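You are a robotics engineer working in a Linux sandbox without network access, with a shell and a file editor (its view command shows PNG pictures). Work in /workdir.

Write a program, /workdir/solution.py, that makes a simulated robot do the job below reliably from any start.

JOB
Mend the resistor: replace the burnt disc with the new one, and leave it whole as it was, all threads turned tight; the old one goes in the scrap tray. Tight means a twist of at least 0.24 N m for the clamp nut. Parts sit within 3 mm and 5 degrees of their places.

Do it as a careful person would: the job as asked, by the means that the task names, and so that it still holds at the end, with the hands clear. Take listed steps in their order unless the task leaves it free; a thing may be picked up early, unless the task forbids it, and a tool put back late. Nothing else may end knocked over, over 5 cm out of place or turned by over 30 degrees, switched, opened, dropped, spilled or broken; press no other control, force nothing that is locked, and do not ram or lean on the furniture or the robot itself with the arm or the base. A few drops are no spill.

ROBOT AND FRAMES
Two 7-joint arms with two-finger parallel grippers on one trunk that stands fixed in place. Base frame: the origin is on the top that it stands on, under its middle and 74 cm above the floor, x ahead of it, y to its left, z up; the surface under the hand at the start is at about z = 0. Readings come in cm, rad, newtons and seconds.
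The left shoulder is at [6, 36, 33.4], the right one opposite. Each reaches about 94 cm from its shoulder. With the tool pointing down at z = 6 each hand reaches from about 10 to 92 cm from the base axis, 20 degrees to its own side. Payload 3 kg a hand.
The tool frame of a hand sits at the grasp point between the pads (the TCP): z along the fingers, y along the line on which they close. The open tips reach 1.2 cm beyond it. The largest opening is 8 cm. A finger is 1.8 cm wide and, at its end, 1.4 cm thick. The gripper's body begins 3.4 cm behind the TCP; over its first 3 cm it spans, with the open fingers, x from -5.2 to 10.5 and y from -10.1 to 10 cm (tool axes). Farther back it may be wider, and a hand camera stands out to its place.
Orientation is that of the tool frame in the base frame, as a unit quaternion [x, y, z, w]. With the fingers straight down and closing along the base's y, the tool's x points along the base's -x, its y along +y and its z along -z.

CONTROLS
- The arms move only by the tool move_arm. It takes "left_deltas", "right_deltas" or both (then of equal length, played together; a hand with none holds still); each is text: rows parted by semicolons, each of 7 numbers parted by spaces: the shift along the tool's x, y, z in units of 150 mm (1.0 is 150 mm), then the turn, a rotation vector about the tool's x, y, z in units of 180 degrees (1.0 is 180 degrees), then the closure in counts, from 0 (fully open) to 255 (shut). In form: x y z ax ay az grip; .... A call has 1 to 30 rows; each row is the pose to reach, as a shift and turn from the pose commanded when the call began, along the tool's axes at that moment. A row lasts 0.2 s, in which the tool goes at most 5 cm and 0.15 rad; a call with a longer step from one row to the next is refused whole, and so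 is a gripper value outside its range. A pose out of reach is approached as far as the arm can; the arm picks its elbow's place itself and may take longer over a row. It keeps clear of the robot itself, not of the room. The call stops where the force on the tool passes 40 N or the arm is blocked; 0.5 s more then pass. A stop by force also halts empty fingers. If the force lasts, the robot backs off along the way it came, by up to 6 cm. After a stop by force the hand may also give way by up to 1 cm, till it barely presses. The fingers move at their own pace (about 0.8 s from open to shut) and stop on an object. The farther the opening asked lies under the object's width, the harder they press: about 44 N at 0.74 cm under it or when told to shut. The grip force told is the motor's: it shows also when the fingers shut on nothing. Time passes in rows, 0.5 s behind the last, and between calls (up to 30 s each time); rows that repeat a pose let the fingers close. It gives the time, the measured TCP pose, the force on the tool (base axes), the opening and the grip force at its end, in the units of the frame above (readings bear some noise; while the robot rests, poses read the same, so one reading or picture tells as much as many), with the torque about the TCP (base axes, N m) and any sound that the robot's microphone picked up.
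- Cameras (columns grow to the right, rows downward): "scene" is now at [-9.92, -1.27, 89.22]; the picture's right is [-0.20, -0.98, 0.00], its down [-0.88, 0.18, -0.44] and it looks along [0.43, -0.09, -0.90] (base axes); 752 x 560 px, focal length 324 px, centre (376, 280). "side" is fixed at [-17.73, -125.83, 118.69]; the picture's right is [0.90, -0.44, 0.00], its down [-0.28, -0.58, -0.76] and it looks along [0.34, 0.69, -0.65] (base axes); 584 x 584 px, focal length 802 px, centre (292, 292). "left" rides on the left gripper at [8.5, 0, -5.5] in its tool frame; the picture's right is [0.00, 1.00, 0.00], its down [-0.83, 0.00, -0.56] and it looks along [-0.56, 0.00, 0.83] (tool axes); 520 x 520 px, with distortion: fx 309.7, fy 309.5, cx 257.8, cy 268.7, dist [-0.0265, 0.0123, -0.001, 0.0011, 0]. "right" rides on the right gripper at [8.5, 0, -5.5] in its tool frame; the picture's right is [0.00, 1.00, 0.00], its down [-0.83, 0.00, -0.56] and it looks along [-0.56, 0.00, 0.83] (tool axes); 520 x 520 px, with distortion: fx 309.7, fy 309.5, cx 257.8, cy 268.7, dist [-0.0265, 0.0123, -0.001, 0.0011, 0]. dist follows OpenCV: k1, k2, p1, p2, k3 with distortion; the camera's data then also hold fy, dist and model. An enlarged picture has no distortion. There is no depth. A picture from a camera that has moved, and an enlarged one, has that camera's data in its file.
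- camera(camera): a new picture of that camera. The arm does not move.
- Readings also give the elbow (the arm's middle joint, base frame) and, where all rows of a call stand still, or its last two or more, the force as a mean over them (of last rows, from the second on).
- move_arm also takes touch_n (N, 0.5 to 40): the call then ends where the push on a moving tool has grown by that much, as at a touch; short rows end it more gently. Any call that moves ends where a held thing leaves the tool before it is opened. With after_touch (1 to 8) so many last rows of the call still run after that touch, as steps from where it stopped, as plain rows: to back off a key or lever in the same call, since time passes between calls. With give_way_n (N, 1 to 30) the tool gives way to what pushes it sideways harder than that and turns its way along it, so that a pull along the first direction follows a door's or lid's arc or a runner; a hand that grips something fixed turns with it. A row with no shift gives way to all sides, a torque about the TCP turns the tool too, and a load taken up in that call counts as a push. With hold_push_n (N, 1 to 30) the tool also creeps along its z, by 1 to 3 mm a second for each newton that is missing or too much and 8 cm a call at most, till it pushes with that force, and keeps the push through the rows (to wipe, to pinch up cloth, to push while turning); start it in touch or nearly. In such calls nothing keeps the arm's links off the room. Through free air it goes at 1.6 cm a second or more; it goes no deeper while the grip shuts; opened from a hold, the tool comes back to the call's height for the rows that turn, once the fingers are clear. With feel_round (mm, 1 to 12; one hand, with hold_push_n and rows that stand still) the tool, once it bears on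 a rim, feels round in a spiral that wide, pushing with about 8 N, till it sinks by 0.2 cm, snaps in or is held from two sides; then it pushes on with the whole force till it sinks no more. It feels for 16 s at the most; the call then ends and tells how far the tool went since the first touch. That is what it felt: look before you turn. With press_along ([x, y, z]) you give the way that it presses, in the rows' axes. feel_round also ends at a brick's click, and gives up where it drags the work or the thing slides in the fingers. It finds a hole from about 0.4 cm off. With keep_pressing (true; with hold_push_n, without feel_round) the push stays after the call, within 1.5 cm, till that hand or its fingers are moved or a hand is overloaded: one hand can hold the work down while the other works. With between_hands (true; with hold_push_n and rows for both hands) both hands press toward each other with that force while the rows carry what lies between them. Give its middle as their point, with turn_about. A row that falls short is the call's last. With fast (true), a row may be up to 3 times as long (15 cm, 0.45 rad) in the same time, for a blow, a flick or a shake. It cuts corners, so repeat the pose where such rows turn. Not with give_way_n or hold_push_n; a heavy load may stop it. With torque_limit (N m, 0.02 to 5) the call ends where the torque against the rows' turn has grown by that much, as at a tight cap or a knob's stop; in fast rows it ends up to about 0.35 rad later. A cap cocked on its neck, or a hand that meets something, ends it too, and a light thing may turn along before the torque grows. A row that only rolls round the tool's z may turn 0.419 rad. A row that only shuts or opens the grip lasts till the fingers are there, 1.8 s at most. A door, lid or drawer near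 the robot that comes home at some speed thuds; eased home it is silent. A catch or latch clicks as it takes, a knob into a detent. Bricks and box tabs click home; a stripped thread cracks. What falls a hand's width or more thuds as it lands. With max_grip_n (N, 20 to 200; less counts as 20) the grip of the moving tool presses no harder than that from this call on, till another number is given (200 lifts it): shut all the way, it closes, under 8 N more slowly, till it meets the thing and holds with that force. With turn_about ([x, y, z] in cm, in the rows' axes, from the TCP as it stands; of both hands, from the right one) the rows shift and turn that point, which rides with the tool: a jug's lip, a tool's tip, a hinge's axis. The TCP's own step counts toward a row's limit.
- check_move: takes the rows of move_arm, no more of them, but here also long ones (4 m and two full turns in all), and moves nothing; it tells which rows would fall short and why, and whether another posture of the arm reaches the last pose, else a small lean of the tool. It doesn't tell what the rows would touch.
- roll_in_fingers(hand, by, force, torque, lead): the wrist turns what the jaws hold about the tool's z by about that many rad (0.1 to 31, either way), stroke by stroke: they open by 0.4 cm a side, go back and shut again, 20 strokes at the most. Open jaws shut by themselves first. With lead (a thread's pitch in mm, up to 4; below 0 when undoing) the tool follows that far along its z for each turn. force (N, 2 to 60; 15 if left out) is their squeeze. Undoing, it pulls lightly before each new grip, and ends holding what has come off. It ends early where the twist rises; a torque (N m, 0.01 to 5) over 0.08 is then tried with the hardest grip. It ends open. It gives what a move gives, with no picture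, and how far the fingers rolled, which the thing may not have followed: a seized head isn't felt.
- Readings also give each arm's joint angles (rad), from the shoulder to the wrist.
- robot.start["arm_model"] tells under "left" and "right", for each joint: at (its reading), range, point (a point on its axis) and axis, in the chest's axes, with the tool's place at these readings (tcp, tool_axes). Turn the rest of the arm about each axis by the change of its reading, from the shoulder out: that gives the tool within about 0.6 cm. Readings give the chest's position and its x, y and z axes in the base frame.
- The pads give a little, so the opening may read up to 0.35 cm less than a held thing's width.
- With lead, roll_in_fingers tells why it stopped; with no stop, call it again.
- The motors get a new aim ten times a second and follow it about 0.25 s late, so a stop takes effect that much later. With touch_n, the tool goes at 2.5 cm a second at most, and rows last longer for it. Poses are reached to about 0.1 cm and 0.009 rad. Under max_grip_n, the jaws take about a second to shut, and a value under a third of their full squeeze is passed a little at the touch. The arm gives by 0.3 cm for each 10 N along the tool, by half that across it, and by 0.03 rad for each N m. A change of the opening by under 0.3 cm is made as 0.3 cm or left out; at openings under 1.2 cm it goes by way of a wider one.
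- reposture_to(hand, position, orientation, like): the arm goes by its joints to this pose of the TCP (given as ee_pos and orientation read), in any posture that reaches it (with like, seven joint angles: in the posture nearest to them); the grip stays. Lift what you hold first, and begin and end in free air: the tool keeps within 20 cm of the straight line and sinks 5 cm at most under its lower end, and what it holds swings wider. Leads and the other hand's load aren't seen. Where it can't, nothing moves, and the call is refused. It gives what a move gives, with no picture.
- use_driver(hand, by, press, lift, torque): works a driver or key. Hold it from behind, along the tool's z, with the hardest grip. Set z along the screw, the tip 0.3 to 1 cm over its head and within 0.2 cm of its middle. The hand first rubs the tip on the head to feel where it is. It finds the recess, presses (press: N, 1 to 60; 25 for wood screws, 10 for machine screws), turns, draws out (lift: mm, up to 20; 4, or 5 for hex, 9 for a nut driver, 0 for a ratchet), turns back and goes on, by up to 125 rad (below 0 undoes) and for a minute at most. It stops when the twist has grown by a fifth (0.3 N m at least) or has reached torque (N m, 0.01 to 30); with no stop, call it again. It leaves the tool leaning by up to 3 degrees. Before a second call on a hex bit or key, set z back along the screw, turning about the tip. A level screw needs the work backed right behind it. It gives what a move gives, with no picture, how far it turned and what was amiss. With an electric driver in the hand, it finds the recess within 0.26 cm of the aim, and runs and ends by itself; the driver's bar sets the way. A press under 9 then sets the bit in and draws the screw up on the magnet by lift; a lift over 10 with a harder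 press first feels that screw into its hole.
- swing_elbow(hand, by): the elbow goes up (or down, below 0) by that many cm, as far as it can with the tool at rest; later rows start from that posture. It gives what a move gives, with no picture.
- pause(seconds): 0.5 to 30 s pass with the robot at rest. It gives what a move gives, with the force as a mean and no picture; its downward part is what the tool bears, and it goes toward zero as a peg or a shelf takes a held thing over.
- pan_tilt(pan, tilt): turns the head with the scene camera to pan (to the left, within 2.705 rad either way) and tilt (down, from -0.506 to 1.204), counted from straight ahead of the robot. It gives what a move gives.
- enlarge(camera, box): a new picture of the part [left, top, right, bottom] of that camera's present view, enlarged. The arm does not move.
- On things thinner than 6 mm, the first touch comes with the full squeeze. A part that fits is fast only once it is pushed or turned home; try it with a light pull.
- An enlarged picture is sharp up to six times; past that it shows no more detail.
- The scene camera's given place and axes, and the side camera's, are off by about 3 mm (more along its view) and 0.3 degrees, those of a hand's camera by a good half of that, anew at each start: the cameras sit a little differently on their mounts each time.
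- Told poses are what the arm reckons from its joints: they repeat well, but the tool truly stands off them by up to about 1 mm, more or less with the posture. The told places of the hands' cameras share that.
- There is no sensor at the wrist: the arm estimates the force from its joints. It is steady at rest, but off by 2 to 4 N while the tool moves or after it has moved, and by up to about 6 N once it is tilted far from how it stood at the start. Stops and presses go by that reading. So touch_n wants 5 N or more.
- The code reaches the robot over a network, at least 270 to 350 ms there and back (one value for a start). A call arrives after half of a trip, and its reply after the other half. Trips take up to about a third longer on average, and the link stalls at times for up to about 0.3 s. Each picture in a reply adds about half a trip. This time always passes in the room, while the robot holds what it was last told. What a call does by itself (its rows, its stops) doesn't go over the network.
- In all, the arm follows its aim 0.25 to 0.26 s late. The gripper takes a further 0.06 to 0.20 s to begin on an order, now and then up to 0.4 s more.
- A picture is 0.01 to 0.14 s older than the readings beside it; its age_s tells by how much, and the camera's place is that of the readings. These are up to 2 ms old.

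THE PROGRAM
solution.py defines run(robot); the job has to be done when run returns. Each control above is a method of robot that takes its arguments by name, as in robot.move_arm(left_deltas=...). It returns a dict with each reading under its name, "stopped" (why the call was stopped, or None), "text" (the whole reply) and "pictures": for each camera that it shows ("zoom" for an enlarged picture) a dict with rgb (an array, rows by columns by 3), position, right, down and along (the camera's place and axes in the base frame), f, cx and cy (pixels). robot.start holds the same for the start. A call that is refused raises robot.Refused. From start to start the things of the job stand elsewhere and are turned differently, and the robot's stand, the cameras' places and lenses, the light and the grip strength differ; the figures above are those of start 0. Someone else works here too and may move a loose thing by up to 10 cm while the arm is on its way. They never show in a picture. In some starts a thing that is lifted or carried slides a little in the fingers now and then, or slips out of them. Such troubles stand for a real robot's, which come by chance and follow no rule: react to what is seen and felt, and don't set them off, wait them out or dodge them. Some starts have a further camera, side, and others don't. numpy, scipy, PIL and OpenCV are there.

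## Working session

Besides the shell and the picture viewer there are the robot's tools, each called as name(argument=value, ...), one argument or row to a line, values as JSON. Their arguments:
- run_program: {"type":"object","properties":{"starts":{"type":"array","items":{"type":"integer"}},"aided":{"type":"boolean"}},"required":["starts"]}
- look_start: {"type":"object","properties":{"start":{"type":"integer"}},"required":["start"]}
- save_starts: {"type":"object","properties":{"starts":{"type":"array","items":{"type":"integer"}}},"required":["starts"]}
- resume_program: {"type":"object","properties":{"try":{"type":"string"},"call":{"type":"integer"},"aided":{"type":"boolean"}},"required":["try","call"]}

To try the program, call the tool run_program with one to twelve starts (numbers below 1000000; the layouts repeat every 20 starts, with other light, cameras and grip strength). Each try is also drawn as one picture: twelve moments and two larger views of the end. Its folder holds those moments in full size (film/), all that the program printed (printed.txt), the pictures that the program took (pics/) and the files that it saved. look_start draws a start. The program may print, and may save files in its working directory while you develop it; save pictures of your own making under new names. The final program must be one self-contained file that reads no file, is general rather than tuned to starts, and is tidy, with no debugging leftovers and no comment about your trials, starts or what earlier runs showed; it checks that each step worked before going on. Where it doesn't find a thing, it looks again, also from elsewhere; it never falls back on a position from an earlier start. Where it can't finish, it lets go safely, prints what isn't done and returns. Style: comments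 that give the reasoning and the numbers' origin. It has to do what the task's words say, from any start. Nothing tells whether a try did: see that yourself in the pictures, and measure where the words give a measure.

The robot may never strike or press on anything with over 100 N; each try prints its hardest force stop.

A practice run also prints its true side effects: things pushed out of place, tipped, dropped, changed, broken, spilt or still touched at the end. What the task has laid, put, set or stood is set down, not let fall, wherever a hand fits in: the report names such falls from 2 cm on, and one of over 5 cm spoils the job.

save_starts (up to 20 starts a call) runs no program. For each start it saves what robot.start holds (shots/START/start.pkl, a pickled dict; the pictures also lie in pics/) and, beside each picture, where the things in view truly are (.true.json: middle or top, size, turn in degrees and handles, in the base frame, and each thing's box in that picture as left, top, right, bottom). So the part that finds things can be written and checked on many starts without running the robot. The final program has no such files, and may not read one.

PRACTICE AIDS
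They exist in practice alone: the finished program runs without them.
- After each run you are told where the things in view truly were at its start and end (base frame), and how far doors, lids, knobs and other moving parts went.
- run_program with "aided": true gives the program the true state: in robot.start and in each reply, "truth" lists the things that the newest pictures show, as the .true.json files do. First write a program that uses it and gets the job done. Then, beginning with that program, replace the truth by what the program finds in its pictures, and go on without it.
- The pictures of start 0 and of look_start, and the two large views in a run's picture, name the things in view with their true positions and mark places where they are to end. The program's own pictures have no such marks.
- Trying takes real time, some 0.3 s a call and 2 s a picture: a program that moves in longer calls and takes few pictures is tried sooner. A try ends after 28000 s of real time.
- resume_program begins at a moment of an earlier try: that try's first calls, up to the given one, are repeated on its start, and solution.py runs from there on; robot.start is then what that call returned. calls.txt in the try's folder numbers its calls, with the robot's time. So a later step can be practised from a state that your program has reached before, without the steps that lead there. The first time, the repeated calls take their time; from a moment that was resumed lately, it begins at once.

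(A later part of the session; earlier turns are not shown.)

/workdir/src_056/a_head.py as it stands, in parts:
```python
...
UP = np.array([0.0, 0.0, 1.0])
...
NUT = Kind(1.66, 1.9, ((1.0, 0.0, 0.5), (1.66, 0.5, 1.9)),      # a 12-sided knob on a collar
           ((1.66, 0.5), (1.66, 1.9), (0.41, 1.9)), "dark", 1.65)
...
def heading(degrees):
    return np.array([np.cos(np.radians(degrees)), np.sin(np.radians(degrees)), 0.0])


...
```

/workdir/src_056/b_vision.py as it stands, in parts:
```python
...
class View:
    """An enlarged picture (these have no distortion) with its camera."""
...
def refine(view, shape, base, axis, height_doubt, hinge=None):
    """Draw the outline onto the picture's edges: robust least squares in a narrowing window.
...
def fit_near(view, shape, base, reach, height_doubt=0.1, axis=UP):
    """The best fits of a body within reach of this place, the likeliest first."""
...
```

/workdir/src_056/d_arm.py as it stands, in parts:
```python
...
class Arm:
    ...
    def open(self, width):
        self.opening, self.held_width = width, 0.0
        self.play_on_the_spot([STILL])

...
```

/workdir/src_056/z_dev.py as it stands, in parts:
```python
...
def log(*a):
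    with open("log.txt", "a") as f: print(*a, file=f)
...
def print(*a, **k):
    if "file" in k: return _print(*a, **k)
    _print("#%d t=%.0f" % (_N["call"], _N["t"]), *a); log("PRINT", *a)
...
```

```bash
cd /workdir && sed -n 360,700p src/e_job.py
```

```text
    def burnt_is_on_top(self):
        if not self.stack:
            raise Trouble("no disc is burnt")
        part = self.stack[-1]
        if part.kind is DISC:
            _, view = self.hover_over_top()
            face = face_of(DISC, self.rod + UP * (self.top - DISC.height))
            if view.share_of("black", face) > 0.5:
                part.name, part.kind = "burnt disc", BURNT
        return part.kind is BURNT

    def close_on(self, part, pose):
        """Come straight down round a part, by feel, and grip it."""
        self.arm.move(pose.at_height(self.arm.point[2]))
        self.arm.feel_to(pose, TOUCH)
        if self.arm.point[2] - pose.point[2] > 0.3 or not self.arm.grip(part.width):
            part.bad_yaws += (pose.yaw,)
            raise Setback(f"the fingers did not get round the {part.name}")
        part.lean, part.bad_yaws = pose.lean, ()

    def lift_off(self, part):
        """Take the top part off the rod."""
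        if part is self.nut:
            self.undo()
        else:
            # A fin overhangs the disc under it, so the pads can take in all of its rim.
            pose, _ = self.hover_over_top()
            self.close_on(part, pose.above(-0.4 if part.kind is FIN else 0.0))
        self.stack.pop()
        part.where = "hand"
        # Slowly and by feel, so that a ring that jams does not lift the resistor with it.
        clear = self.arm.pose.at_height(ROD_TOP + 0.5 + part.hold(part.lean)[2])
        if not self.arm.feel_to(clear, TOUCH + 2):
            raise Setback(f"the {part.name} sticks on the rod")

    def pick_up(self, part, wanted_lean):
        """Take a part from where it lies, with this lean if there is room for it. Look first."""
        for room, lean in product((CLEAR, NARROW), (wanted_lean, LEAN - wanted_lean, LEAN / 2)):
            if pose := self.best_of(self.grips(part, part.base, lean), part, "mat", room):
                break
            self.bad_spots.append(part.base)
        else:
            part.where = "lost"
            raise Setback(f"the hand cannot get at the {part.name}")
        self.arm.opening = part.width + PLAY
        self.arm.travel(self.lookout(pose, "mat"))
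        self.locate(part)
        if part.where == "mat":
            self.close_on(part, pose.at(part.base + part.hold(pose.lean)))
            part.where = "hand"

    # ---- Putting ----

    def set_down(self, part, pose):
        """Lower the part till it touches, let go and rise.

        One that has slid down the fingers touches early, and is best let go of at once.
        """
        self.arm.move(pose.above(HOVER), pose.above(3.5))
        self.arm.move(pose.above(0.8), touch_n=TOUCH)
        self.arm.move(pose.above(-0.8), step=0.2, touch_n=TOUCH)
        if self.arm.point[2] - pose.point[2] > SLIDE:
            raise Setback(f"something is in the way of the {part.name}")
        self.arm.open(part.width + PLAY)
        part.where, part.base = "lost", flat(pose.point)
        self.arm.move(pose.above(HOVER))

    def park(self, part, next_lean=None, place="mat"):
        """Set the held part on the mat, to be taken up with that lean or else the present one."""
        pose = self.free_spot(part, part.lean if next_lean is None else next_lean, place)
        spot, reach = flat(pose.point), part.kind.radius + 1.5
        self.bad_spots.append(spot)      # until it has proved good
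        self.arm.travel(self.lookout(pose, place))
        if self.arm.look(spot, reach + 1).share_of("mat", spot + grid(reach, 0.5)) < 0.85:
            raise Setback(f"something lies where the {part.name} was to go")
        self.set_down(part, pose)
        self.locate(part)
        self.bad_spots.pop()

    def turn_over(self, nut):
        """Right the upturned nut: tip it onto its side, and from there onto its collar.

        The hand tips it by 77 degrees each time; from 64 degrees on, it falls the rest by itself.
        """
        self.park(nut, place="open mat")
        yaw, spot = self.arm.pose.yaw, nut.base
        if nut.kind is UPTURNED:
            # It pivots on an edge that hangs 2 cm under the TCP and 1.2 cm beyond it.
            for place in (spot, spot - heading(yaw)):
                grip = Pose(place + nut.hold(BACK_LEAN), yaw, BACK_LEAN)
                self.arm.move(grip.above(HOVER))
                self.close_on(nut, grip)
                nut.where = "hand"
                self.set_down(nut, Pose(spot + 2 * UP, yaw, FULL_LEAN))
            self.locate(nut)

    def scrap(self, part):
        """Lay the burnt disc in the tray. That is so near the shoulder that the hand must lean."""
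        if part.lean != LEAN:
            return self.park(part, LEAN)
        # Tipped by the steeper hand, the disc's edge hangs 3 mm lower. Near the tray's wall the
        # hand's ridge comes down outside the rim, so there the hand may keep its lean.
        middle = self.tray.centre + FLOOR * UP
        steep = [pose for ahead in (-1.5, 0.0, 1.5)
                 for pose in self.grips(part, middle + 0.3 * UP, TRAY_LEAN, ahead)]
        pose = self.best_of(steep + self.grips(part, middle, LEAN, ahead=2.7), part, "tray")
        if pose is None:
            raise Setback("the hand cannot get at the tray")
        self.arm.travel(self.lookout(pose, "tray"))
        view = self.arm.look(self.tray.centre, 14.0)
        centre, yaw, score = match_marks(view, box_marks(TRAY, "red"), self.tray.centre, 4.0)
        shift = centre - self.tray.centre
        if score < 0.5 or np.linalg.norm(shift) > 2.5:
            raise Setback("the tray is not where it was")
        self.tray.centre, self.tray.yaw = centre, yaw
        self.set_down(part, pose.at(pose.point + shift))
        self.locate(part)

    def measure_grip(self, part):
        """The held part's underside in the tool frame and the lean that makes it level.

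        None if it has slid so far in the fingers that it had better be gripped anew.
        """
        pose, axes = self.arm.pose, self.arm.axes
        base = pose.point - part.hold(part.lean)
        view = self.arm.look(base + UP * part.kind.height / 2, part.kind.radius + 1.3)
        level = fit_near(view, part.kind.shape, base, 0.6, height_doubt=0.3)[0]
        tipped = refine(view, part.kind.shape, level.base, UP, 0.3, hinge=axes[:, 1])
        fit = tipped if tipped.share > level.share + 0.05 else level
        tilt = np.degrees(np.arcsin(fit.axis @ heading(pose.yaw)))
        if fit.share < GOOD_FIT or abs(tilt) > 4 or np.linalg.norm(fit.base - base) > 0.7:
            return None
        return (fit.base - pose.point) @ axes, pose.lean - tilt

    def slide_on(self, goal, seat):
        """Lower the held part down the rod; True once it is felt to lie at the height of its seat.

        On the way it may catch on two ledges, the stud's tip and the sleeve's rim. It may also have
        slid a little in the fingers, so a stop that is nearer the seat than a ledge is the seat.
        """
        slack = min([0.8] + [(ledge - seat) / 2 for _, _, ledge in ROD if ledge > seat])
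        for _ in range(4):
            if (self.arm.move(goal.above(-0.05), touch_n=TOUCH + 2)
                    and self.arm.move(goal.above(-0.8), step=0.2, touch_n=TOUCH)):
                return False      # nothing bears it
            if self.arm.point[2] - goal.point[2] < slack:
                return True
            self.arm.feel_for_hole()
            felt = flat(self.arm.point - goal.point)
            goal, self.rod = goal.at(goal.point + felt), self.rod + felt
        return False

    def mount(self, part):
        """Put the held part on the rod. One camera measures both, so its errors cancel."""
        if part.lean != part.lean_at(self.top):
            return self.park(part, part.lean_at(self.top))
        if part.kind is UPTURNED:
            return self.turn_over(part)
        pose = self.pose_at_rod(part, self.top)
        self.arm.travel(self.lookout(pose, "rod"))
        self.measure_rod()
        grip = self.measure_grip(part)
        if grip is None:
            return self.park(part)

        def with_underside_at(height, turn=0.0):
            level = Pose(self.rod, pose.yaw + turn, grip[1])
            return level.at(self.rod + UP * height - level.axes @ grip[0])

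        self.arm.move(with_underside_at(ROD_TOP + 2.5))
        self.arm.move(with_underside_at(ROD_TOP + 0.4))      # a short move ends more exactly
        seat = self.top + (THREAD if part is self.nut else 0.0)
        seated = self.slide_on(with_underside_at(seat), seat)
        if seated and part is self.nut:
            seated = self.start_thread(with_underside_at)
        if not seated:
            self.arm.move(self.arm.pose.at_height(TRAVEL), touch_n=2 * TOUCH)
            raise Setback(f"the {part.name} did not go on the rod")
        self.arm.open(part.width + PLAY)
        self.stack.append(part)
        part.where = "rod"
        if part is not self.nut:
            self.check_top()

    def check_top(self):
        """Rise, and see that the part last put on lies on the stack."""
        self.arm.move(self.arm.pose.at_height(TRAVEL))
        try:
            self.measure_rod()
        except Setback:
            part = self.stack.pop()
            part.where, part.base = "lost", self.rod
            raise

    # ---- The nut ----

    @property
    def stroke_yaw(self):
        """Where an undoing stroke begins, so that it lies midway in the wrist's range."""
        return self.arm.bearing(self.rod) - 106

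    def round_nut(self, yaw):
        """Open the fingers, turn them back to this yaw, and centre them on the nut anew.

        Gripped 2 mm off the middle, the resistor would wobble and its foot walk round.
        """
        self.arm.opening, self.arm.held_width = self.nut.width + NUT_PLAY, 0.0
        self.arm.roll(yaw - self.arm.pose.yaw)
        with suppress(Setback):      # without a good fit, the last one has to do
            self.measure_rod()
        underside = self.top - NUT.height + self.nut.raised
        self.arm.move(Pose(self.rod + UP * (underside + NUT.hold), yaw))

    def grip_nut(self):
        if not self.arm.grip(self.nut.width):
            raise Setback("the fingers did not find the nut")

    def holds_fast(self):
        """Try the nut with a light pull; the resistor weighs more than that."""
        return not self.arm.move(self.arm.pose.above(0.6), step=0.1, touch_n=TOUCH + 1)

    def undo(self):
        """Unscrew the nut stroke by stroke, and end holding it."""
        nut = self.nut
        self.close_on(nut, self.hover_over_top(self.stroke_yaw)[0])
        for _ in range(12):
            if not nut.raised:
                self.arm.press(PUSH)
                self.arm.roll(60.0, step=0.2)
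            self.arm.press(LIGHT_PUSH)
            self.arm.roll(self.stroke_yaw + STROKE - self.arm.pose.yaw)
            self.arm.relax()
            nut.raised = min(nut.raised + PITCH * STROKE / 360, THREAD)
            if nut.raised == THREAD and not self.holds_fast():
                return
            self.round_nut(self.stroke_yaw)
            self.grip_nut()
        raise Setback("the nut does not come off")

    def start_thread(self, with_underside_at):
        """Give the nut on the stud a first turn; True if the thread then holds it."""
        taking = self.top + THREAD
        # About the rod's axis, not the hand's: the nut may sit a little off the middle.
        turns = np.linspace(0, -FIRST_TURN, CALL_ROWS)[1:]
        self.arm.move(*[with_underside_at(taking, turn) for turn in turns], hold_push_n=5)
        self.nut.raised = THREAD - PITCH * FIRST_TURN / 360
        return self.holds_fast()

    def stroke(self, degrees, slow, **limit):
        """Grip the nut, screw it in while pressing down, and let go.

        Gives the twist that the nut stood at the end, or None if the limit ended the stroke.
        The reading errs by up to 0.35 N m with the wrist's angle, so the open hand's is taken off.
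        """
        start = self.arm.pose.yaw
        if start - degrees < self.stroke_yaw:
            start = self.stroke_yaw + STROKE
        self.round_nut(start)
        self.grip_nut()
        self.arm.press(PUSH if slow else LIGHT_PUSH)
        free = self.arm.roll(-degrees, step=0.1 if slow else ROW_ROLL, **limit)
        self.nut.raised = max(self.nut.raised - PITCH * (start - self.arm.pose.yaw) / 360, 0.0)
        loaded = self.arm.reading("ft_torque")[2]
        self.arm.relax()      # or the hand would sink when the fingers open
        self.arm.open(self.nut.width + NUT_PLAY)
        return loaded - self.arm.reading("ft_torque")[2] if free else None

    def comes_tight(self):
        """Turn on in steps of 12 degrees, each worth 0.13 N m; False if the nut still runs free.

        A reading is noisy, and drops where the pads slip over a corner of the knob. So the nut
        counts as tight once the readings' excess over the asked twist adds up to three doubts.
        """
        twists = np.empty(0)
        for _ in range(8):
            twists = np.append(twists, self.stroke(12.0, slow=True))
            if np.maximum(twists - TIGHT, 0).sum() > 3 * TWIST_DOUBT:
                return True
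            if twists.mean() < TWIST_DOUBT:
                break
        return False

    def tighten(self):
        """Quick strokes bring the nut near the plate, slow ones onto it, short ones tighten it."""
        nut = self.nut
        may_bear = self.arm.point[2] > TRAVEL - 1      # the hand comes back after a setback
        if may_bear:
            self.close_on(nut, self.hover_over_top()[0])
        for _ in range(24):
            if may_bear and self.comes_tight():
                break
            left = 360 * nut.raised / PITCH - BY_FEEL
            slow = left < 60
            # The limits lie under the twist that turns the foot; quick strokes read less steadily.
            degrees, limit = (140.0, 0.35) if slow else (min(STROKE, left), 0.5)
            twist = self.stroke(degrees, slow, torque_limit=limit)
            may_bear = twist is None or twist > TWIST_DOUBT
        else:
            raise Setback("the nut did not come tight")
        nut.raised = 0.0
        self.arm.move(self.arm.pose.at_height(TRAVEL))
        if not self.shows_on_rod(NUT, self.top - NUT.height):
            raise Setback("the nut is not down on the plate")

    # ---- Giving up ----

    def let_go(self):
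        """Set down what is in the hand, where that can be done, and take the hand away."""
        try:
            self.free_the_hand()
            if self.held:
                self.park(self.held)
            self.go_home()
        except (Setback, Trouble, self.robot.Refused) as why:
            print(f"The hand could not be cleared: {why}.")

    def left_to_do(self):
        undone = [f"the {part.name} is not on the rod" for part in self.parts
                  if part.kind is not BURNT and part.where != "rod"]
        if not any(part.where == "tray" for part in self.parts):
            undone.append("the burnt disc is not in the tray")
        return "; ".join(undone + ["the nut is not known to be tight"])


def run(robot):
    job = Job(robot)
    try:
        job.mend()
        print("The resistor is mended, and the burnt disc is in the scrap tray.")
    except (Setback, Trouble, robot.Refused) as why:
        job.let_go()
        print(f"Stopped: {why}. Not done: {job.left_to_do()}.")
```

```bash
cd /workdir && cat drops.py | head -50; python3 drops.py 2>&1 | tail -50; cat t_att.py; cat src/t_side.py src/t_flip.py src/z_dev.py
```

```text
import glob,re
n=0
for f in sorted(glob.glob("runs/*/log.txt")):
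    L=open(f).read().split("\n"); cur=None
    for i,l in enumerate(L):
        m=re.match(r"bring\((.*?),",l)
        if m: cur=m.group(1)
        if l.startswith("PRINT") and "slipped" in l:
            # later truths
            tilts=set(); 
            for k in L[i:i+60]:
                if k.startswith("     truth"):
                    for t in k[11:].split("; "):
                        mm=re.match(r"(.*) \[(.*)\] \S+ t(\d+)",t)
                        if mm and int(mm.group(3))>20 : last=(mm.group(1),mm.group(2),mm.group(3)); tilts={x for x in tilts if x[0]!=last[0]}|{last}
            prev=[k for k in L[max(0,i-4):i] if k.startswith("  #")]
            p=re.search(r" p(\[.*?\])",prev[-1]).group(1) if prev and re.search(r" p(\[.*?\])",prev[-1]) else ""
            print(f.split("/")[1],cur,p,tilts or "")
018_start5 upper fin [31.04, -0.48, 17.53] 
020_start4 top disc [39.95, -15.54, 20.93] 
036_start49 top disc [44.06, 26.48, 19.04] 
037_start50 top disc [30.99, -0.49, 18.86] 
037_start59 top disc [30.89, -2.66, 22.52] {('blue disc', '23.2, 4.2, 21.4', '180')}
038_start39 new disc [23.03, 32.17, 16.97] 
038_start48 burnt disc [26.14, 4.56, 14.73] 
038_start48 top disc [35.2, 34.48, 15.93] 
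042_start105 pressure plate [21.86, 11.54, 21.0] 
042_start79 new disc [22.91, 32.14, 16.0] 
054_start63 clamp nut [30.6, 7.47, 22.49] {('clamp nut', '18.6, 15.5, 1.4', '180')}
054_start70 new disc [15.76, 17.81, 15.94] 
056_start4 None [29.88, 0.42, 22.43] {('clamp nut', '6.6, 4.2, 1.6', '90')}
056_start9 None [26.77, 3.75, 22.49] 
from off import *
import re, time, sys
SH=(NUT.drums,((1.0,0.0),(0.41,0.0),(1.66,0.5),(1.66,1.9),(0.41,1.9)))
def centre_of(f): return f.base+0.95*f.axis
def attitudes(view,near,reach):
    out=[]
    for axis in [UP,-UP]+[heading(a) for a in range(0,360,30)]:
        h=0.95 if axis[2] else 1.62
        f=fit_near(view,SH,near+h*UP-0.95*axis,reach,0.1 if not axis[2] else 0.3,axis)[0]
        if not axis[2]: f=refine(view,SH,f.base,axis,0.1,hinge=UP)
        out.append((round(float(f.share),2),"up" if axis[2]>0 else "down" if axis[2]<0 else round(np.degrees(np.arctan2(f.axis[1],f.axis[0]))),(centre_of(f)-h*UP-near).round(2).tolist()))
    return sorted(out,key=lambda o:-o[0])
if __name__=="__main__":
  for run in ("057_start8","057_start38"):
    for l in open(f"runs/{run}/log.txt"):
        if l.startswith(("SIDEPIC","FARPIC")):
            n=int(l.split()[1]); v=View(pickle.load(open(f"runs/{run}/p%03d.pkl"%n,"rb"))["pic"])
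            t=time.process_time(); a=attitudes(v,np.array([54.3,-41.5,0]),2.4)
            flat_=[x for x in a if isinstance(x[1],str)]
            other=[x for x in a if not isinstance(x[1],str) and abs((x[1]-a[0][1]+180)%360-180)>30][:1] if not isinstance(a[0][1],str) else a[1:2]
            print(l.strip(),a[0],"| next",other,"| flat",[x[:2] for x in flat_],"%.1fs"%(time.process_time()-t))


# test: clearances of the leaning hand, then pictures of the nut on its side
def _test_mend(self):
    self.persist(self.get_ready); self.persist(self.calibrate)
    nut, arm = self.nut, self.arm
    self.lift_off(nut)
    spot = np.array([54.0, -42.0, 0.0]); yaw = -45.0
    arm.travel(Pose(spot + 9 * UP, yaw, 0.0))
    self.set_down(nut, Pose(spot + 1.65 * UP, yaw, 0.0))
    probe = spot + np.array([-2.0, -7.0, 0])
    arm.move(Pose(probe + 9 * UP, yaw, 0.0))
    for lean in (-36, -32, -28, -24, 48, 52, 56, 60, 64):
        arm.move(Pose(probe + 5 * UP, yaw, lean))
        arm.move(Pose(probe + 0.8 * UP, yaw, lean), step=0.15, touch_n=7)
        print("lean", lean, "touch at", arm.point[2], arm.reply["stopped"][:70] if arm.reply["stopped"] else None)
        arm.move(Pose(probe + 5 * UP, yaw, lean), touch_n=20)
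    arm.move(Pose(probe + 9 * UP, yaw, 0.0))
    grip = Pose(spot + 1.65 * UP, yaw, -25.0)
    arm.move(grip.above(HOVER)); self.close_on(nut, grip)
    self.set_down(nut, Pose(spot + 2 * UP, yaw, 52.0))
    for y, lean in ((-45, 52), (-45, 0), (-45, -25), (-15, 37), (-15, 0), (15, 0), (45, 0), (45, -25), (75, 0), (75, 37), (105, 0), (135, 0), (135, -25), (165, 0), (195, 0)):
        arm.move(Pose(spot + 8.65 * UP, y, lean))
        arm.look(spot + UP, 4.2); log("SIDEPIC", _N["call"], y, lean)
    for near, reach in ((spot + [5, 4, 0], 16.0), (MIDDLE, 48.0)):
        for view in self.overviews(near, reach): log("FARPIC", _N["call"])
    self.go_home()
Job.mend = _test_mend


# test: after the nut has come off, turn it upside down on the mat; the job then has to right it
def _test_mend(self):
    self.persist(self.get_ready); self.persist(self.calibrate)
    nut = self.nut
    def tilt(): return [(t["centre"], t["tilt"]) for t in self.arm.reply.get("truth", []) if t["name"] == "clamp nut"]
    def invert():
        while nut.where != "hand":
            if nut.where == "rod": self.lift_off(nut)
            elif nut.where == "lost": self.search(nut)
            else: self.pick_up(nut, 0.0)
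        park = self.park
        def forced(part, **k):
            park(part, **k); part.kind = UPTURNED
        self.park = forced
        try: self.turn_over(nut)
        finally: self.park = park
    self.persist(invert)
    nut.kind = NUT
    print("inverted", tilt())
    self.persist(self.bring, nut, "rod")
    print("mounted", tilt())
    self.persist(self.tighten)
    print("tight", tilt())
    self.go_home()
Job.mend = _test_mend


# ---- development logging (not in the final program) ----
import pickle, time, traceback, os
from PIL import Image
np.set_printoptions(precision=2, suppress=True, linewidth=200)
_LOG = []
_N = {"call": 0, "t": 0.0, "truth": None, "pic": 0}
def log(*a):
    with open("log.txt", "a") as f: print(*a, file=f)
class _Proxy:
    def __init__(s, robot): s._r = robot; s.start = robot.start; s.Refused = robot.Refused
    def __getattr__(s, name):
        fn = getattr(s._r, name)
        def call(**kw):
            r = fn(**kw); _N["call"] += 1
            if "t" in r: _N["t"] = r["t"]
            short = {k: (v if not k.endswith("deltas") else "%d rows" % (v.count(";") + 1)) for k, v in kw.items()}
            h = "left" if "left_deltas" in kw else "right"
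            extra = [l for l in r["text"].split("\n") if not l.startswith(("left", "right", "chest", "head", "t:", "stopped"))]
            if h + "_ee_pos" in r:
                log("  #%d %.1f %s %s p%s F%s Tz %s w%s j%s %s %s" % (_N["call"], _N["t"], name, short, r[h + "_ee_pos"], r[h + "_force"], r[h + "_ft_torque"][2], r[h + "_gripper_width"], np.array(r[h + "_joint angles"]), r["stopped"] or "", extra or ""))
            else:
                log("  #%d %s %s %s" % (_N["call"], name, short, r["text"][:150] if name == "check_move" else ""))
            if r.get("truth"):
                log("     truth", "; ".join("%s %s %s t%s" % (t["name"], t.get("centre"), t.get("yaw"), t.get("tilt")) for t in r["truth"] if "centre" in t and t["name"] != "leaflet"))
            if r.get("pictures", {}).get("zoom"):
                pickle.dump(dict(pic=r["pictures"]["zoom"], truth=r.get("truth")), open("p%03d.pkl" % _N["call"], "wb"))
            return r
        return call
def _trace(cls, names):
    for n in names:
        def wrap(fn, n=n):
            def inner(self, *a, **k):
                if n == "bring":
                    log("#%d t=%.0f" % (_N["call"], _N["t"]))
                log("%s(%s)" % (n, ", ".join(getattr(x, "name", None) or (str(x) if not callable(x) else "fn") for x in a)))
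                out = fn(self, *a, **k)
                if n in ("calibrate",): log("   rod", self.rod.round(3).tolist(), "camera error", self.arm.camera_error.round(3).tolist())
                elif n == "measure_rod": log("   rod", self.rod.round(3).tolist())
                elif n == "survey": log("   ", self.foot, self.tray, self.dish, self.leaflet[0])
                elif n in ("locate", "search"): log("   ->", a[0].where, a[0].base)
                elif n in ("fit_stack", "hover_over_top"): pass
                elif out is not None and not isinstance(out, View): log("   %s ->" % n, out)
                return out
            return inner
        if hasattr(cls, n): setattr(cls, n, wrap(getattr(cls, n)))
_trace(Job, "bring survey calibrate measure_rod locate search fell_on_rod shows_on_rod go_home free_the_hand pose_at_rod free_spot burnt_is_on_top close_on lift_off pick_up set_down park turn_over scrap measure_grip slide_on stroke comes_tight mount holds_fast undo start_thread tighten check_top".split())
AUDIT = False
_tighten = Job.tighten
def _audited(self):
    _tighten(self)
    if AUDIT and self.arm.reply.get("truth"):
        def yaws():
            T = self.arm.reply["truth"]
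            return [[t["yaw"] for t in T if t["name"] == n and abs(t["centre"][2] - z) < 0.5][:1] for n, z in (("clamp nut", 16.5), ("blue disc", 6.1))]
        log("AUDIT begins")
        self.arm.move(self.pose_at_rod(self.nut, 15.6), touch_n=6)
        a = yaws(); self.grip_nut(); self.arm.roll(-22, step=0.05); b = yaws()
        print("audit (nut, foot) before", a, "after a free 22 degree turn", b)
        self.arm.open(4.7); self.arm.move(self.arm.pose.at_height(TRAVEL))
Job.tighten = _audited
_refine = refine
def refine(view, shape, *a, **k):
    out = _refine(view, shape, *a, **k)
    if shape[1] is STUD_TIP or k.get("hinge") is not None: log("     refine", out.base.round(3).tolist(), out.axis.round(3).tolist(), round(out.share, 2))
    return out
_fit_near = fit_near
def fit_near(view, shape, *a, **k):
    out = _fit_near(view, shape, *a, **k)
    log("     fits", [(f.base.round(3).tolist(), round(f.share, 2)) for f in out[:2]])
    return out
_print = print
def print(*a, **k):
    if "file" in k: return _print(*a, **k)
    _print("#%d t=%.0f" % (_N["call"], _N["t"]), *a); log("PRINT", *a)
_run = run
def run(robot):
    try: _run(_Proxy(robot))
    except Exception: print(traceback.format_exc()[-1500:])
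    print("end")
```

```bash
cd /workdir && cat off.py t_up.py | head -70; nproc; cat > t_att2.py <<'EOF'
from off import *
import re, time, sys
from multiprocessing import Pool
SH=(NUT.drums,((1.0,0.0),(0.41,0.0),(1.66,0.5),(1.66,1.9),(0.41,1.9)))
def side_fits(view,near,reach,step=20,twice=True):
    out=[]
    for a in range(0,360,step):
        axis=heading(a)
        f=fit_near(view,SH,near+1.62*UP-1.2*axis,reach,0.1,axis)[0]
        f=refine(view,SH,f.base,axis,0.1,hinge=UP)
        if twice: f=refine(view,SH,f.base,f.axis,0.1,hinge=UP)
        out.append(f)
    return sorted(out,key=lambda f:-f.share)
def hd(f): return round(np.degrees(np.arctan2(f.axis[1],f.axis[0])))
def job(a):
    run,l=a
    n=int(l.split()[1]); v=View(pickle.load(open(f"runs/{run}/p%03d.pkl"%n,"rb"))["pic"])
    near=np.array([54.3,-41.5,0]); s=run+" "+l.strip()
    up=fit_near(v,SH,near,2.4,0.3)[0]
    s+=" up %.2f z%.2f"%(up.share,up.base[2])
    for step,twice in ((20,False),(20,True),(10,False)):
        t=time.process_time(); F=side_fits(v,near+[0.7,-0.9,0],2.4,step,twice); f=F[0]
        o=[g for g in F if g.axis@f.axis<0.8][0]
        s+=" | %.2f h%d %s (%.2f h%d) %.1fs"%(f.share,hd(f),(f.base+1.2*f.axis).round(1).tolist(),o.share,hd(o),time.process_time()-t)
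    return s
if __name__=="__main__":
    J=[(run,l) for run in ("057_start8","057_start38") for l in open(f"runs/{run}/log.txt") if l.startswith(("SIDEPIC","FARPIC"))]
    with Pool(4) as p:
        for s in p.imap(job,J): print(s)
EOF
OMP_NUM_THREADS=1 timeout 560 python3 t_att2.py
```

```text
import pickle, json, numpy as np, glob
src = "".join(open(f"/workdir/src/{n}.py").read() for n in ("a_head","b_vision","c_plan","d_arm","e_job"))
exec(src)
np.set_printoptions(precision=2, suppress=True, linewidth=220)
class R:
    Refused = Exception
    def __init__(s, k): s.start = pickle.load(open(f"/workdir/shots/{k}/start.pkl","rb"))
def truth(k):
    out = {}
    for f in sorted(glob.glob(f"/workdir/shots/{k}/pics/*.true.json")):
        d = json.load(open(f))
        for t in (d if isinstance(d, list) else d.get("things", d)):
            out.setdefault(t["name"], t)
    return out
if __name__ == "__main__":
    print(truth(11))
from off import *
import re
UPT = Kind(1.66, 1.9, ((1.66, 0.0, 1.4), (1.0, 1.4, 1.9)), ((1.66, 0.0), (1.66, 1.4), (1.0, 1.9), (0.41, 1.9)), "dark", 1.65)
res=[]
for f in sorted(glob.glob("runs/*/log.txt")):
    L=open(f).read().split("\n"); d=f[:-7]
    for i,l in enumerate(L):
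        if l.startswith("locate(clamp nut)"):
            m=re.match(r"  #(\d+) enlarge",L[i+1])
            if not m: continue
            try: P=pickle.load(open(d+"p%03d.pkl"%int(m.group(1)),"rb"))
            except Exception: continue
            t=[t for t in (P["truth"] or []) if t["name"]=="clamp nut"]
            if not t: continue
            near=np.array([*t[0]["centre"][:2],0.4 if t[0]["centre"][2]>1.2 else 0.])+[.4,-.3,0]
            v=View(P["pic"])
            a,b=(fit_near(v,k.shape,near,2.4,0.3)[0] for k in (NUT,UPT))
            res.append((b.share-a.share,d,m.group(1),t[0]["tilt"],round(a.share,2),round(b.share,2),a.base-near,b.base-near))
res.sort(key=lambda r:-r[0])
print(len(res))
for r in res[:10]: print("%.2f"%r[0],*r[1:])
print(np.percentile([r[0] for r in res],[5,50,95]))
for n,near in ((298,(29.9,-6.86,21.1)),(405,(31.07,-5.5,15.6)),(426,(31.07,-5.5,15.6)),(89,(18.6,15.5,0)),(93,(18.6,15.5,0)),(95,(18.6,15.5,0)),(103,(18.6,15.5,0))):
    v=View(pickle.load(open("runs/054_start63/p%03d.pkl"%n,"rb"))["pic"])
    print(n,[(round(f.share,2),f.base) for f in (fit_near(v,k.shape,np.array(near),2.4,0.3)[0] for k in (NUT,UPT))])
2
057_start8 SIDEPIC 126 -45 52 up 0.38 z-0.58 | 0.99 h-45 [54.4, -41.6, 1.6] (0.40 h137) 0.6s | 0.99 h-45 [54.4, -41.6, 1.6] (0.47 h135) 0.7s | 0.99 h-45 [54.4, -41.6, 1.6] (0.45 h153) 1.3s
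057_start8 SIDEPIC 128 -45 0 up 0.54 z-0.01 | 0.87 h-44 [54.3, -41.5, 1.6] (0.82 h136) 0.7s | 0.87 h-45 [54.4, -41.5, 1.6] (0.80 h135) 0.8s | 0.87 h-44 [54.3, -41.5, 1.6] (0.82 h135) 1.3s
057_start8 SIDEPIC 130 -45 -25 up 0.72 z0.22 | 0.91 h136 [54.4, -41.5, 1.6] (0.91 h-44) 0.6s | 0.95 h-45 [54.4, -41.6, 1.6] (0.93 h135) 0.8s | 0.92 h-46 [54.4, -41.6, 1.6] (0.91 h136) 1.3s
057_start8 SIDEPIC 132 -15 37 up 0.49 z-0.01 | 0.95 h-45 [54.3, -41.6, 1.6] (0.47 h45) 0.6s | 0.95 h-45 [54.3, -41.6, 1.6] (0.47 h120) 0.8s | 0.95 h-45 [54.3, -41.6, 1.6] (0.55 h109) 1.3s
057_start8 SIDEPIC 134 -15 0 up 0.62 z-0.46 | 0.93 h-45 [54.3, -41.6, 1.6] (0.82 h135) 0.6s | 0.92 h-46 [54.3, -41.6, 1.6] (0.84 h135) 0.8s | 0.93 h-45 [54.3, -41.6, 1.6] (0.82 h135) 1.3s
057_start8 SIDEPIC 136 15 0 up 0.47 z0.02 | 0.93 h-45 [54.3, -41.7, 1.6] (0.76 h135) 0.6s | 0.93 h-45 [54.3, -41.7, 1.6] (0.75 h135) 0.8s | 0.93 h-45 [54.3, -41.7, 1.6] (0.76 h135) 1.3s
057_start8 SIDEPIC 138 45 0 up 0.40 z0.24 | 0.94 h-45 [54.3, -41.7, 1.6] (0.48 h137) 0.7s | 0.94 h-45 [54.3, -41.7, 1.6] (0.55 h136) 0.8s | 0.94 h-45 [54.3, -41.7, 1.6] (0.83 h135) 1.3s
057_start8 SIDEPIC 140 45 -25 up 0.45 z0.31 | 0.83 h-45 [54.3, -41.7, 1.6] (0.47 h2) 0.7s | 0.92 h-45 [54.3, -41.8, 1.6] (0.50 h153) 0.8s | 0.92 h-45 [54.3, -41.8, 1.6] (0.47 h2) 1.3s
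057_start8 SIDEPIC 142 75 0 up 0.51 z-0.27 | 0.95 h-45 [54.4, -41.8, 1.6] (0.67 h135) 0.6s | 0.95 h-45 [54.4, -41.8, 1.6] (0.66 h135) 0.7s | 0.95 h-45 [54.4, -41.8, 1.6] (0.68 h135) 1.3s
057_start8 SIDEPIC 144 75 37 up 0.40 z0.27 | 0.90 h-45 [54.4, -41.8, 1.6] (0.58 h135) 0.7s | 0.90 h-45 [54.4, -41.8, 1.6] (0.67 h135) 0.8s | 0.90 h-45 [54.4, -41.8, 1.6] (0.67 h135) 1.3s
057_start8 SIDEPIC 146 105 0 up 0.59 z-0.57 | 0.94 h-44 [54.4, -41.8, 1.6] (0.80 h136) 0.7s | 0.95 h-44 [54.4, -41.8, 1.6] (0.80 h135) 0.7s | 0.95 h-45 [54.4, -41.8, 1.6] (0.80 h135) 1.3s
057_start8 SIDEPIC 148 135 0 up 0.61 z0.19 | 0.99 h-45 [54.5, -41.8, 1.6] (0.84 h135) 0.7s | 0.99 h-45 [54.5, -41.8, 1.6] (0.82 h135) 0.7s | 0.99 h-45 [54.5, -41.8, 1.6] (0.84 h135) 1.3s
057_start8 SIDEPIC 150 135 -25 up 0.65 z-0.04 | 0.88 h-44 [54.5, -41.8, 1.6] (0.74 h136) 0.7s | 0.93 h-45 [54.5, -41.8, 1.6] (0.80 h136) 0.7s | 0.88 h-44 [54.5, -41.8, 1.6] (0.74 h136) 1.3s
057_start8 SIDEPIC 152 165 0 up 0.59 z-0.02 | 0.92 h-44 [54.5, -41.8, 1.6] (0.79 h136) 0.7s | 0.94 h-45 [54.5, -41.8, 1.6] (0.78 h135) 0.8s | 0.92 h-44 [54.5, -41.8, 1.6] (0.79 h136) 1.3s
057_start8 SIDEPIC 154 195 0 up 0.48 z-0.56 | 0.96 h-45 [54.6, -41.7, 1.6] (0.69 h136) 0.7s | 0.96 h-45 [54.6, -41.7, 1.6] (0.74 h135) 0.8s | 0.96 h-45 [54.6, -41.7, 1.6] (0.69 h136) 1.3s
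057_start8 FARPIC 159 up 0.44 z0.26 | 0.86 h-45 [54.5, -42.1, 1.6] (0.83 h134) 0.5s | 0.85 h-45 [54.5, -42.1, 1.6] (0.83 h135) 0.6s | 0.86 h-45 [54.5, -42.1, 1.6] (0.84 h135) 1.0s
057_start8 FARPIC 161 up 0.17 z-0.50 | 0.57 h-136 [55.3, -44.8, 1.6] (0.42 h44) 0.6s | 0.58 h-136 [55.4, -44.9, 1.6] (0.42 h44) 0.6s | 0.57 h-136 [55.3, -44.8, 1.6] (0.42 h44) 1.0s
057_start8 FARPIC 163 up 0.00 z0.00 | 0.00 h0 [55.0, -42.4, 1.6] (0.00 h40) 0.0s | 0.00 h0 [55.0, -42.4, 1.6] (0.00 h40) 0.0s | 0.00 h0 [55.0, -42.4, 1.6] (0.00 h40) 0.0s
057_start8 FARPIC 165 up 0.00 z0.00 | 0.00 h0 [55.0, -42.4, 1.6] (0.00 h40) 0.0s | 0.00 h0 [55.0, -42.4, 1.6] (0.00 h40) 0.0s | 0.00 h0 [55.0, -42.4, 1.6] (0.00 h40) 0.0s
057_start8 FARPIC 170 up 0.77 z-0.46 | 0.80 h-45 [54.6, -42.2, 1.6] (0.78 h136) 0.5s | 0.81 h-46 [54.6, -42.2, 1.6] (0.78 h136) 0.6s | 0.80 h-45 [54.6, -42.2, 1.6] (0.78 h136) 1.0s
057_start8 FARPIC 172 up 0.31 z0.24 | 0.37 h-135 [54.2, -43.4, 1.6] (0.33 h154) 0.5s | 0.37 h-134 [54.2, -43.3, 1.6] (0.32 h154) 0.6s | 0.37 h-135 [54.2, -43.4, 1.6] (0.33 h154) 1.0s
057_start8 FARPIC 174 up 0.00 z0.00 | 0.00 h0 [55.0, -42.4, 1.6] (0.00 h40) 0.0s | 0.00 h0 [55.0, -42.4, 1.6] (0.00 h40) 0.0s | 0.00 h0 [55.0, -42.4, 1.6] (0.00 h40) 0.0s
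057_start8 FARPIC 176 up 0.00 z0.00 | 0.00 h0 [55.0, -42.4, 1.6] (0.00 h40) 0.0s | 0.00 h0 [55.0, -42.4, 1.6] (0.00 h40) 0.0s | 0.00 h0 [55.0, -42.4, 1.6] (0.00 h40) 0.0s
057_start38 SIDEPIC 126 -45 52 up 0.53 z-0.61 | 0.97 h-44 [54.3, -41.6, 1.6] (0.53 h159) 0.6s | 0.97 h-44 [54.3, -41.6, 1.6] (0.55 h159) 0.7s | 0.97 h-44 [54.3, -41.6, 1.6] (0.53 h159) 1.3s
057_start38 SIDEPIC 128 -45 0 up 0.57 z0.04 | 0.70 h-43 [54.3, -41.6, 1.6] (0.67 h138) 0.7s | 0.69 h-43 [54.3, -41.6, 1.6] (0.67 h137) 0.8s | 0.70 h-43 [54.3, -41.6, 1.6] (0.68 h135) 1.3s
057_start38 SIDEPIC 130 -45 -25 up 0.67 z0.11 | 0.70 h120 [54.3, -41.6, 1.6] (0.67 h-101) 0.7s | 0.67 h80 [54.3, -41.8, 1.6] (0.66 h-103) 0.8s | 0.70 h120 [54.3, -41.6, 1.6] (0.67 h-101) 1.3s
057_start38 SIDEPIC 132 -15 37 up 0.56 z-0.28 | 0.88 h-44 [54.2, -41.7, 1.6] (0.57 h121) 0.7s | 0.92 h-44 [54.2, -41.7, 1.6] (0.61 h106) 0.7s | 0.90 h-44 [54.2, -41.7, 1.6] (0.60 h48) 1.3s
057_start38 SIDEPIC 134 -15 0 up 0.67 z-0.01 | 0.77 h138 [54.3, -41.7, 1.6] (0.74 h-44) 0.6s | 0.79 h-45 [54.3, -41.8, 1.6] (0.74 h138) 0.8s | 0.78 h-46 [54.3, -41.8, 1.6] (0.77 h138) 1.3s
057_start38 SIDEPIC 136 15 0 up 0.51 z-0.23 | 0.74 h-44 [54.4, -41.9, 1.6] (0.60 h141) 0.6s | 0.71 h-44 [54.4, -41.9, 1.6] (0.60 h141) 0.7s | 0.74 h-44 [54.4, -41.9, 1.6] (0.60 h141) 1.3s
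057_start38 SIDEPIC 138 45 0 up 0.45 z-0.27 | 0.74 h-44 [54.5, -41.9, 1.6] (0.50 h161) 0.7s | 0.75 h-44 [54.5, -41.9, 1.6] (0.58 h137) 0.8s | 0.74 h-44 [54.5, -41.9, 1.6] (0.60 h135) 1.3s
057_start38 SIDEPIC 140 45 -25 up 0.46 z-0.33 | 0.59 h140 [54.1, -41.5, 1.6] (0.56 h-43) 0.6s | 0.62 h140 [54.1, -41.5, 1.6] (0.55 h-43) 0.7s | 0.71 h-47 [54.1, -42.2, 1.6] (0.69 h134) 1.3s
057_start38 SIDEPIC 142 75 0 up 0.51 z-0.49 | 0.85 h-43 [54.5, -42.0, 1.6] (0.57 h141) 0.7s | 0.85 h-43 [54.5, -41.9, 1.6] (0.54 h140) 0.8s | 0.85 h-43 [54.5, -41.9, 1.6] (0.62 h136) 1.3s
057_start38 SIDEPIC 144 75 37 up 0.41 z0.00 | 0.83 h-44 [54.4, -42.0, 1.6] (0.55 h139) 0.7s | 0.83 h-44 [54.4, -42.0, 1.6] (0.49 h-3) 0.8s | 0.83 h-44 [54.4, -42.0, 1.6] (0.65 h136) 1.3s
057_start38 SIDEPIC 146 105 0 up 0.51 z-0.02 | 0.78 h-42 [54.6, -42.0, 1.6] (0.70 h138) 0.7s | 0.77 h-43 [54.6, -42.0, 1.6] (0.69 h137) 0.8s | 0.78 h-42 [54.6, -42.0, 1.6] (0.70 h138) 1.3s
057_start38 SIDEPIC 148 135 0 up 0.59 z0.02 | 0.69 h-42 [54.6, -41.9, 1.6] (0.65 h136) 0.7s | 0.70 h-43 [54.6, -41.9, 1.6] (0.66 h135) 0.8s | 0.69 h-42 [54.6, -41.9, 1.6] (0.65 h136) 1.3s
057_start38 SIDEPIC 150 135 -25 up 0.62 z0.27 | 0.60 h-40 [54.6, -41.9, 1.6] (0.59 h120) 0.7s | 0.60 h-27 [54.7, -41.9, 1.6] (0.59 h120) 0.8s | 0.60 h-40 [54.6, -41.9, 1.6] (0.59 h-91) 1.3s
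057_start38 SIDEPIC 152 165 0 up 0.56 z-0.51 | 0.76 h-45 [54.7, -41.7, 1.6] (0.60 h138) 0.7s | 0.76 h-46 [54.7, -41.7, 1.6] (0.62 h138) 0.8s | 0.78 h-45 [54.7, -41.7, 1.6] (0.71 h135) 1.3s
057_start38 SIDEPIC 154 195 0 up 0.41 z-0.51 | 0.85 h-44 [54.7, -41.7, 1.6] (0.55 h137) 0.7s | 0.87 h-44 [54.7, -41.7, 1.6] (0.57 h136) 0.8s | 0.87 h-45 [54.7, -41.7, 1.6] (0.55 h137) 1.3s
057_start38 FARPIC 159 up 0.32 z0.44 | 0.83 h-44 [54.6, -41.5, 1.6] (0.77 h136) 0.5s | 0.83 h-44 [54.6, -41.6, 1.6] (0.76 h136) 0.7s | 0.84 h-43 [54.6, -41.5, 1.6] (0.77 h136) 1.0s
057_start38 FARPIC 161 up 0.14 z-0.00 | 0.59 h-137 [53.3, -43.4, 1.6] (0.44 h43) 0.5s | 0.59 h-137 [53.2, -43.4, 1.6] (0.45 h44) 0.6s | 0.59 h-137 [53.3, -43.4, 1.6] (0.44 h43) 1.1s
057_start38 FARPIC 163 up 0.00 z0.00 | 0.00 h0 [55.0, -42.4, 1.6] (0.00 h40) 0.0s | 0.00 h0 [55.0, -42.4, 1.6] (0.00 h40) 0.0s | 0.00 h0 [55.0, -42.4, 1.6] (0.00 h40) 0.0s
057_start38 FARPIC 165 up 0.00 z0.00 | 0.00 h0 [55.0, -42.4, 1.6] (0.00 h40) 0.0s | 0.00 h0 [55.0, -42.4, 1.6] (0.00 h40) 0.0s | 0.00 h0 [55.0, -42.4, 1.6] (0.00 h40) 0.0s
057_start38 FARPIC 170 up 0.71 z-0.79 | 0.83 h136 [54.6, -41.6, 1.6] (0.82 h-45) 0.5s | 0.83 h135 [54.7, -41.6, 1.5] (0.81 h-45) 0.6s | 0.83 h136 [54.6, -41.6, 1.6] (0.82 h-45) 0.9s
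057_start38 FARPIC 172 up 0.30 z-0.32 | 0.52 h-115 [56.9, -41.9, 1.6] (0.37 h26) 0.5s | 0.55 h-114 [56.8, -41.9, 1.6] (0.33 h57) 0.6s | 0.53 h-113 [56.8, -41.9, 1.6] (0.37 h26) 1.0s
057_start38 FARPIC 174 up 0.00 z0.00 | 0.00 h0 [55.0, -42.4, 1.6] (0.00 h40) 0.0s | 0.00 h0 [55.0, -42.4, 1.6] (0.00 h40) 0.0s | 0.00 h0 [55.0, -42.4, 1.6] (0.00 h40) 0.0s
057_start38 FARPIC 176 up 0.00 z0.00 | 0.00 h0 [55.0, -42.4, 1.6] (0.00 h40) 0.0s | 0.00 h0 [55.0, -42.4, 1.6] (0.00 h40) 0.0s | 0.00 h0 [55.0, -42.4, 1.6] (0.00 h40) 0.0s
```

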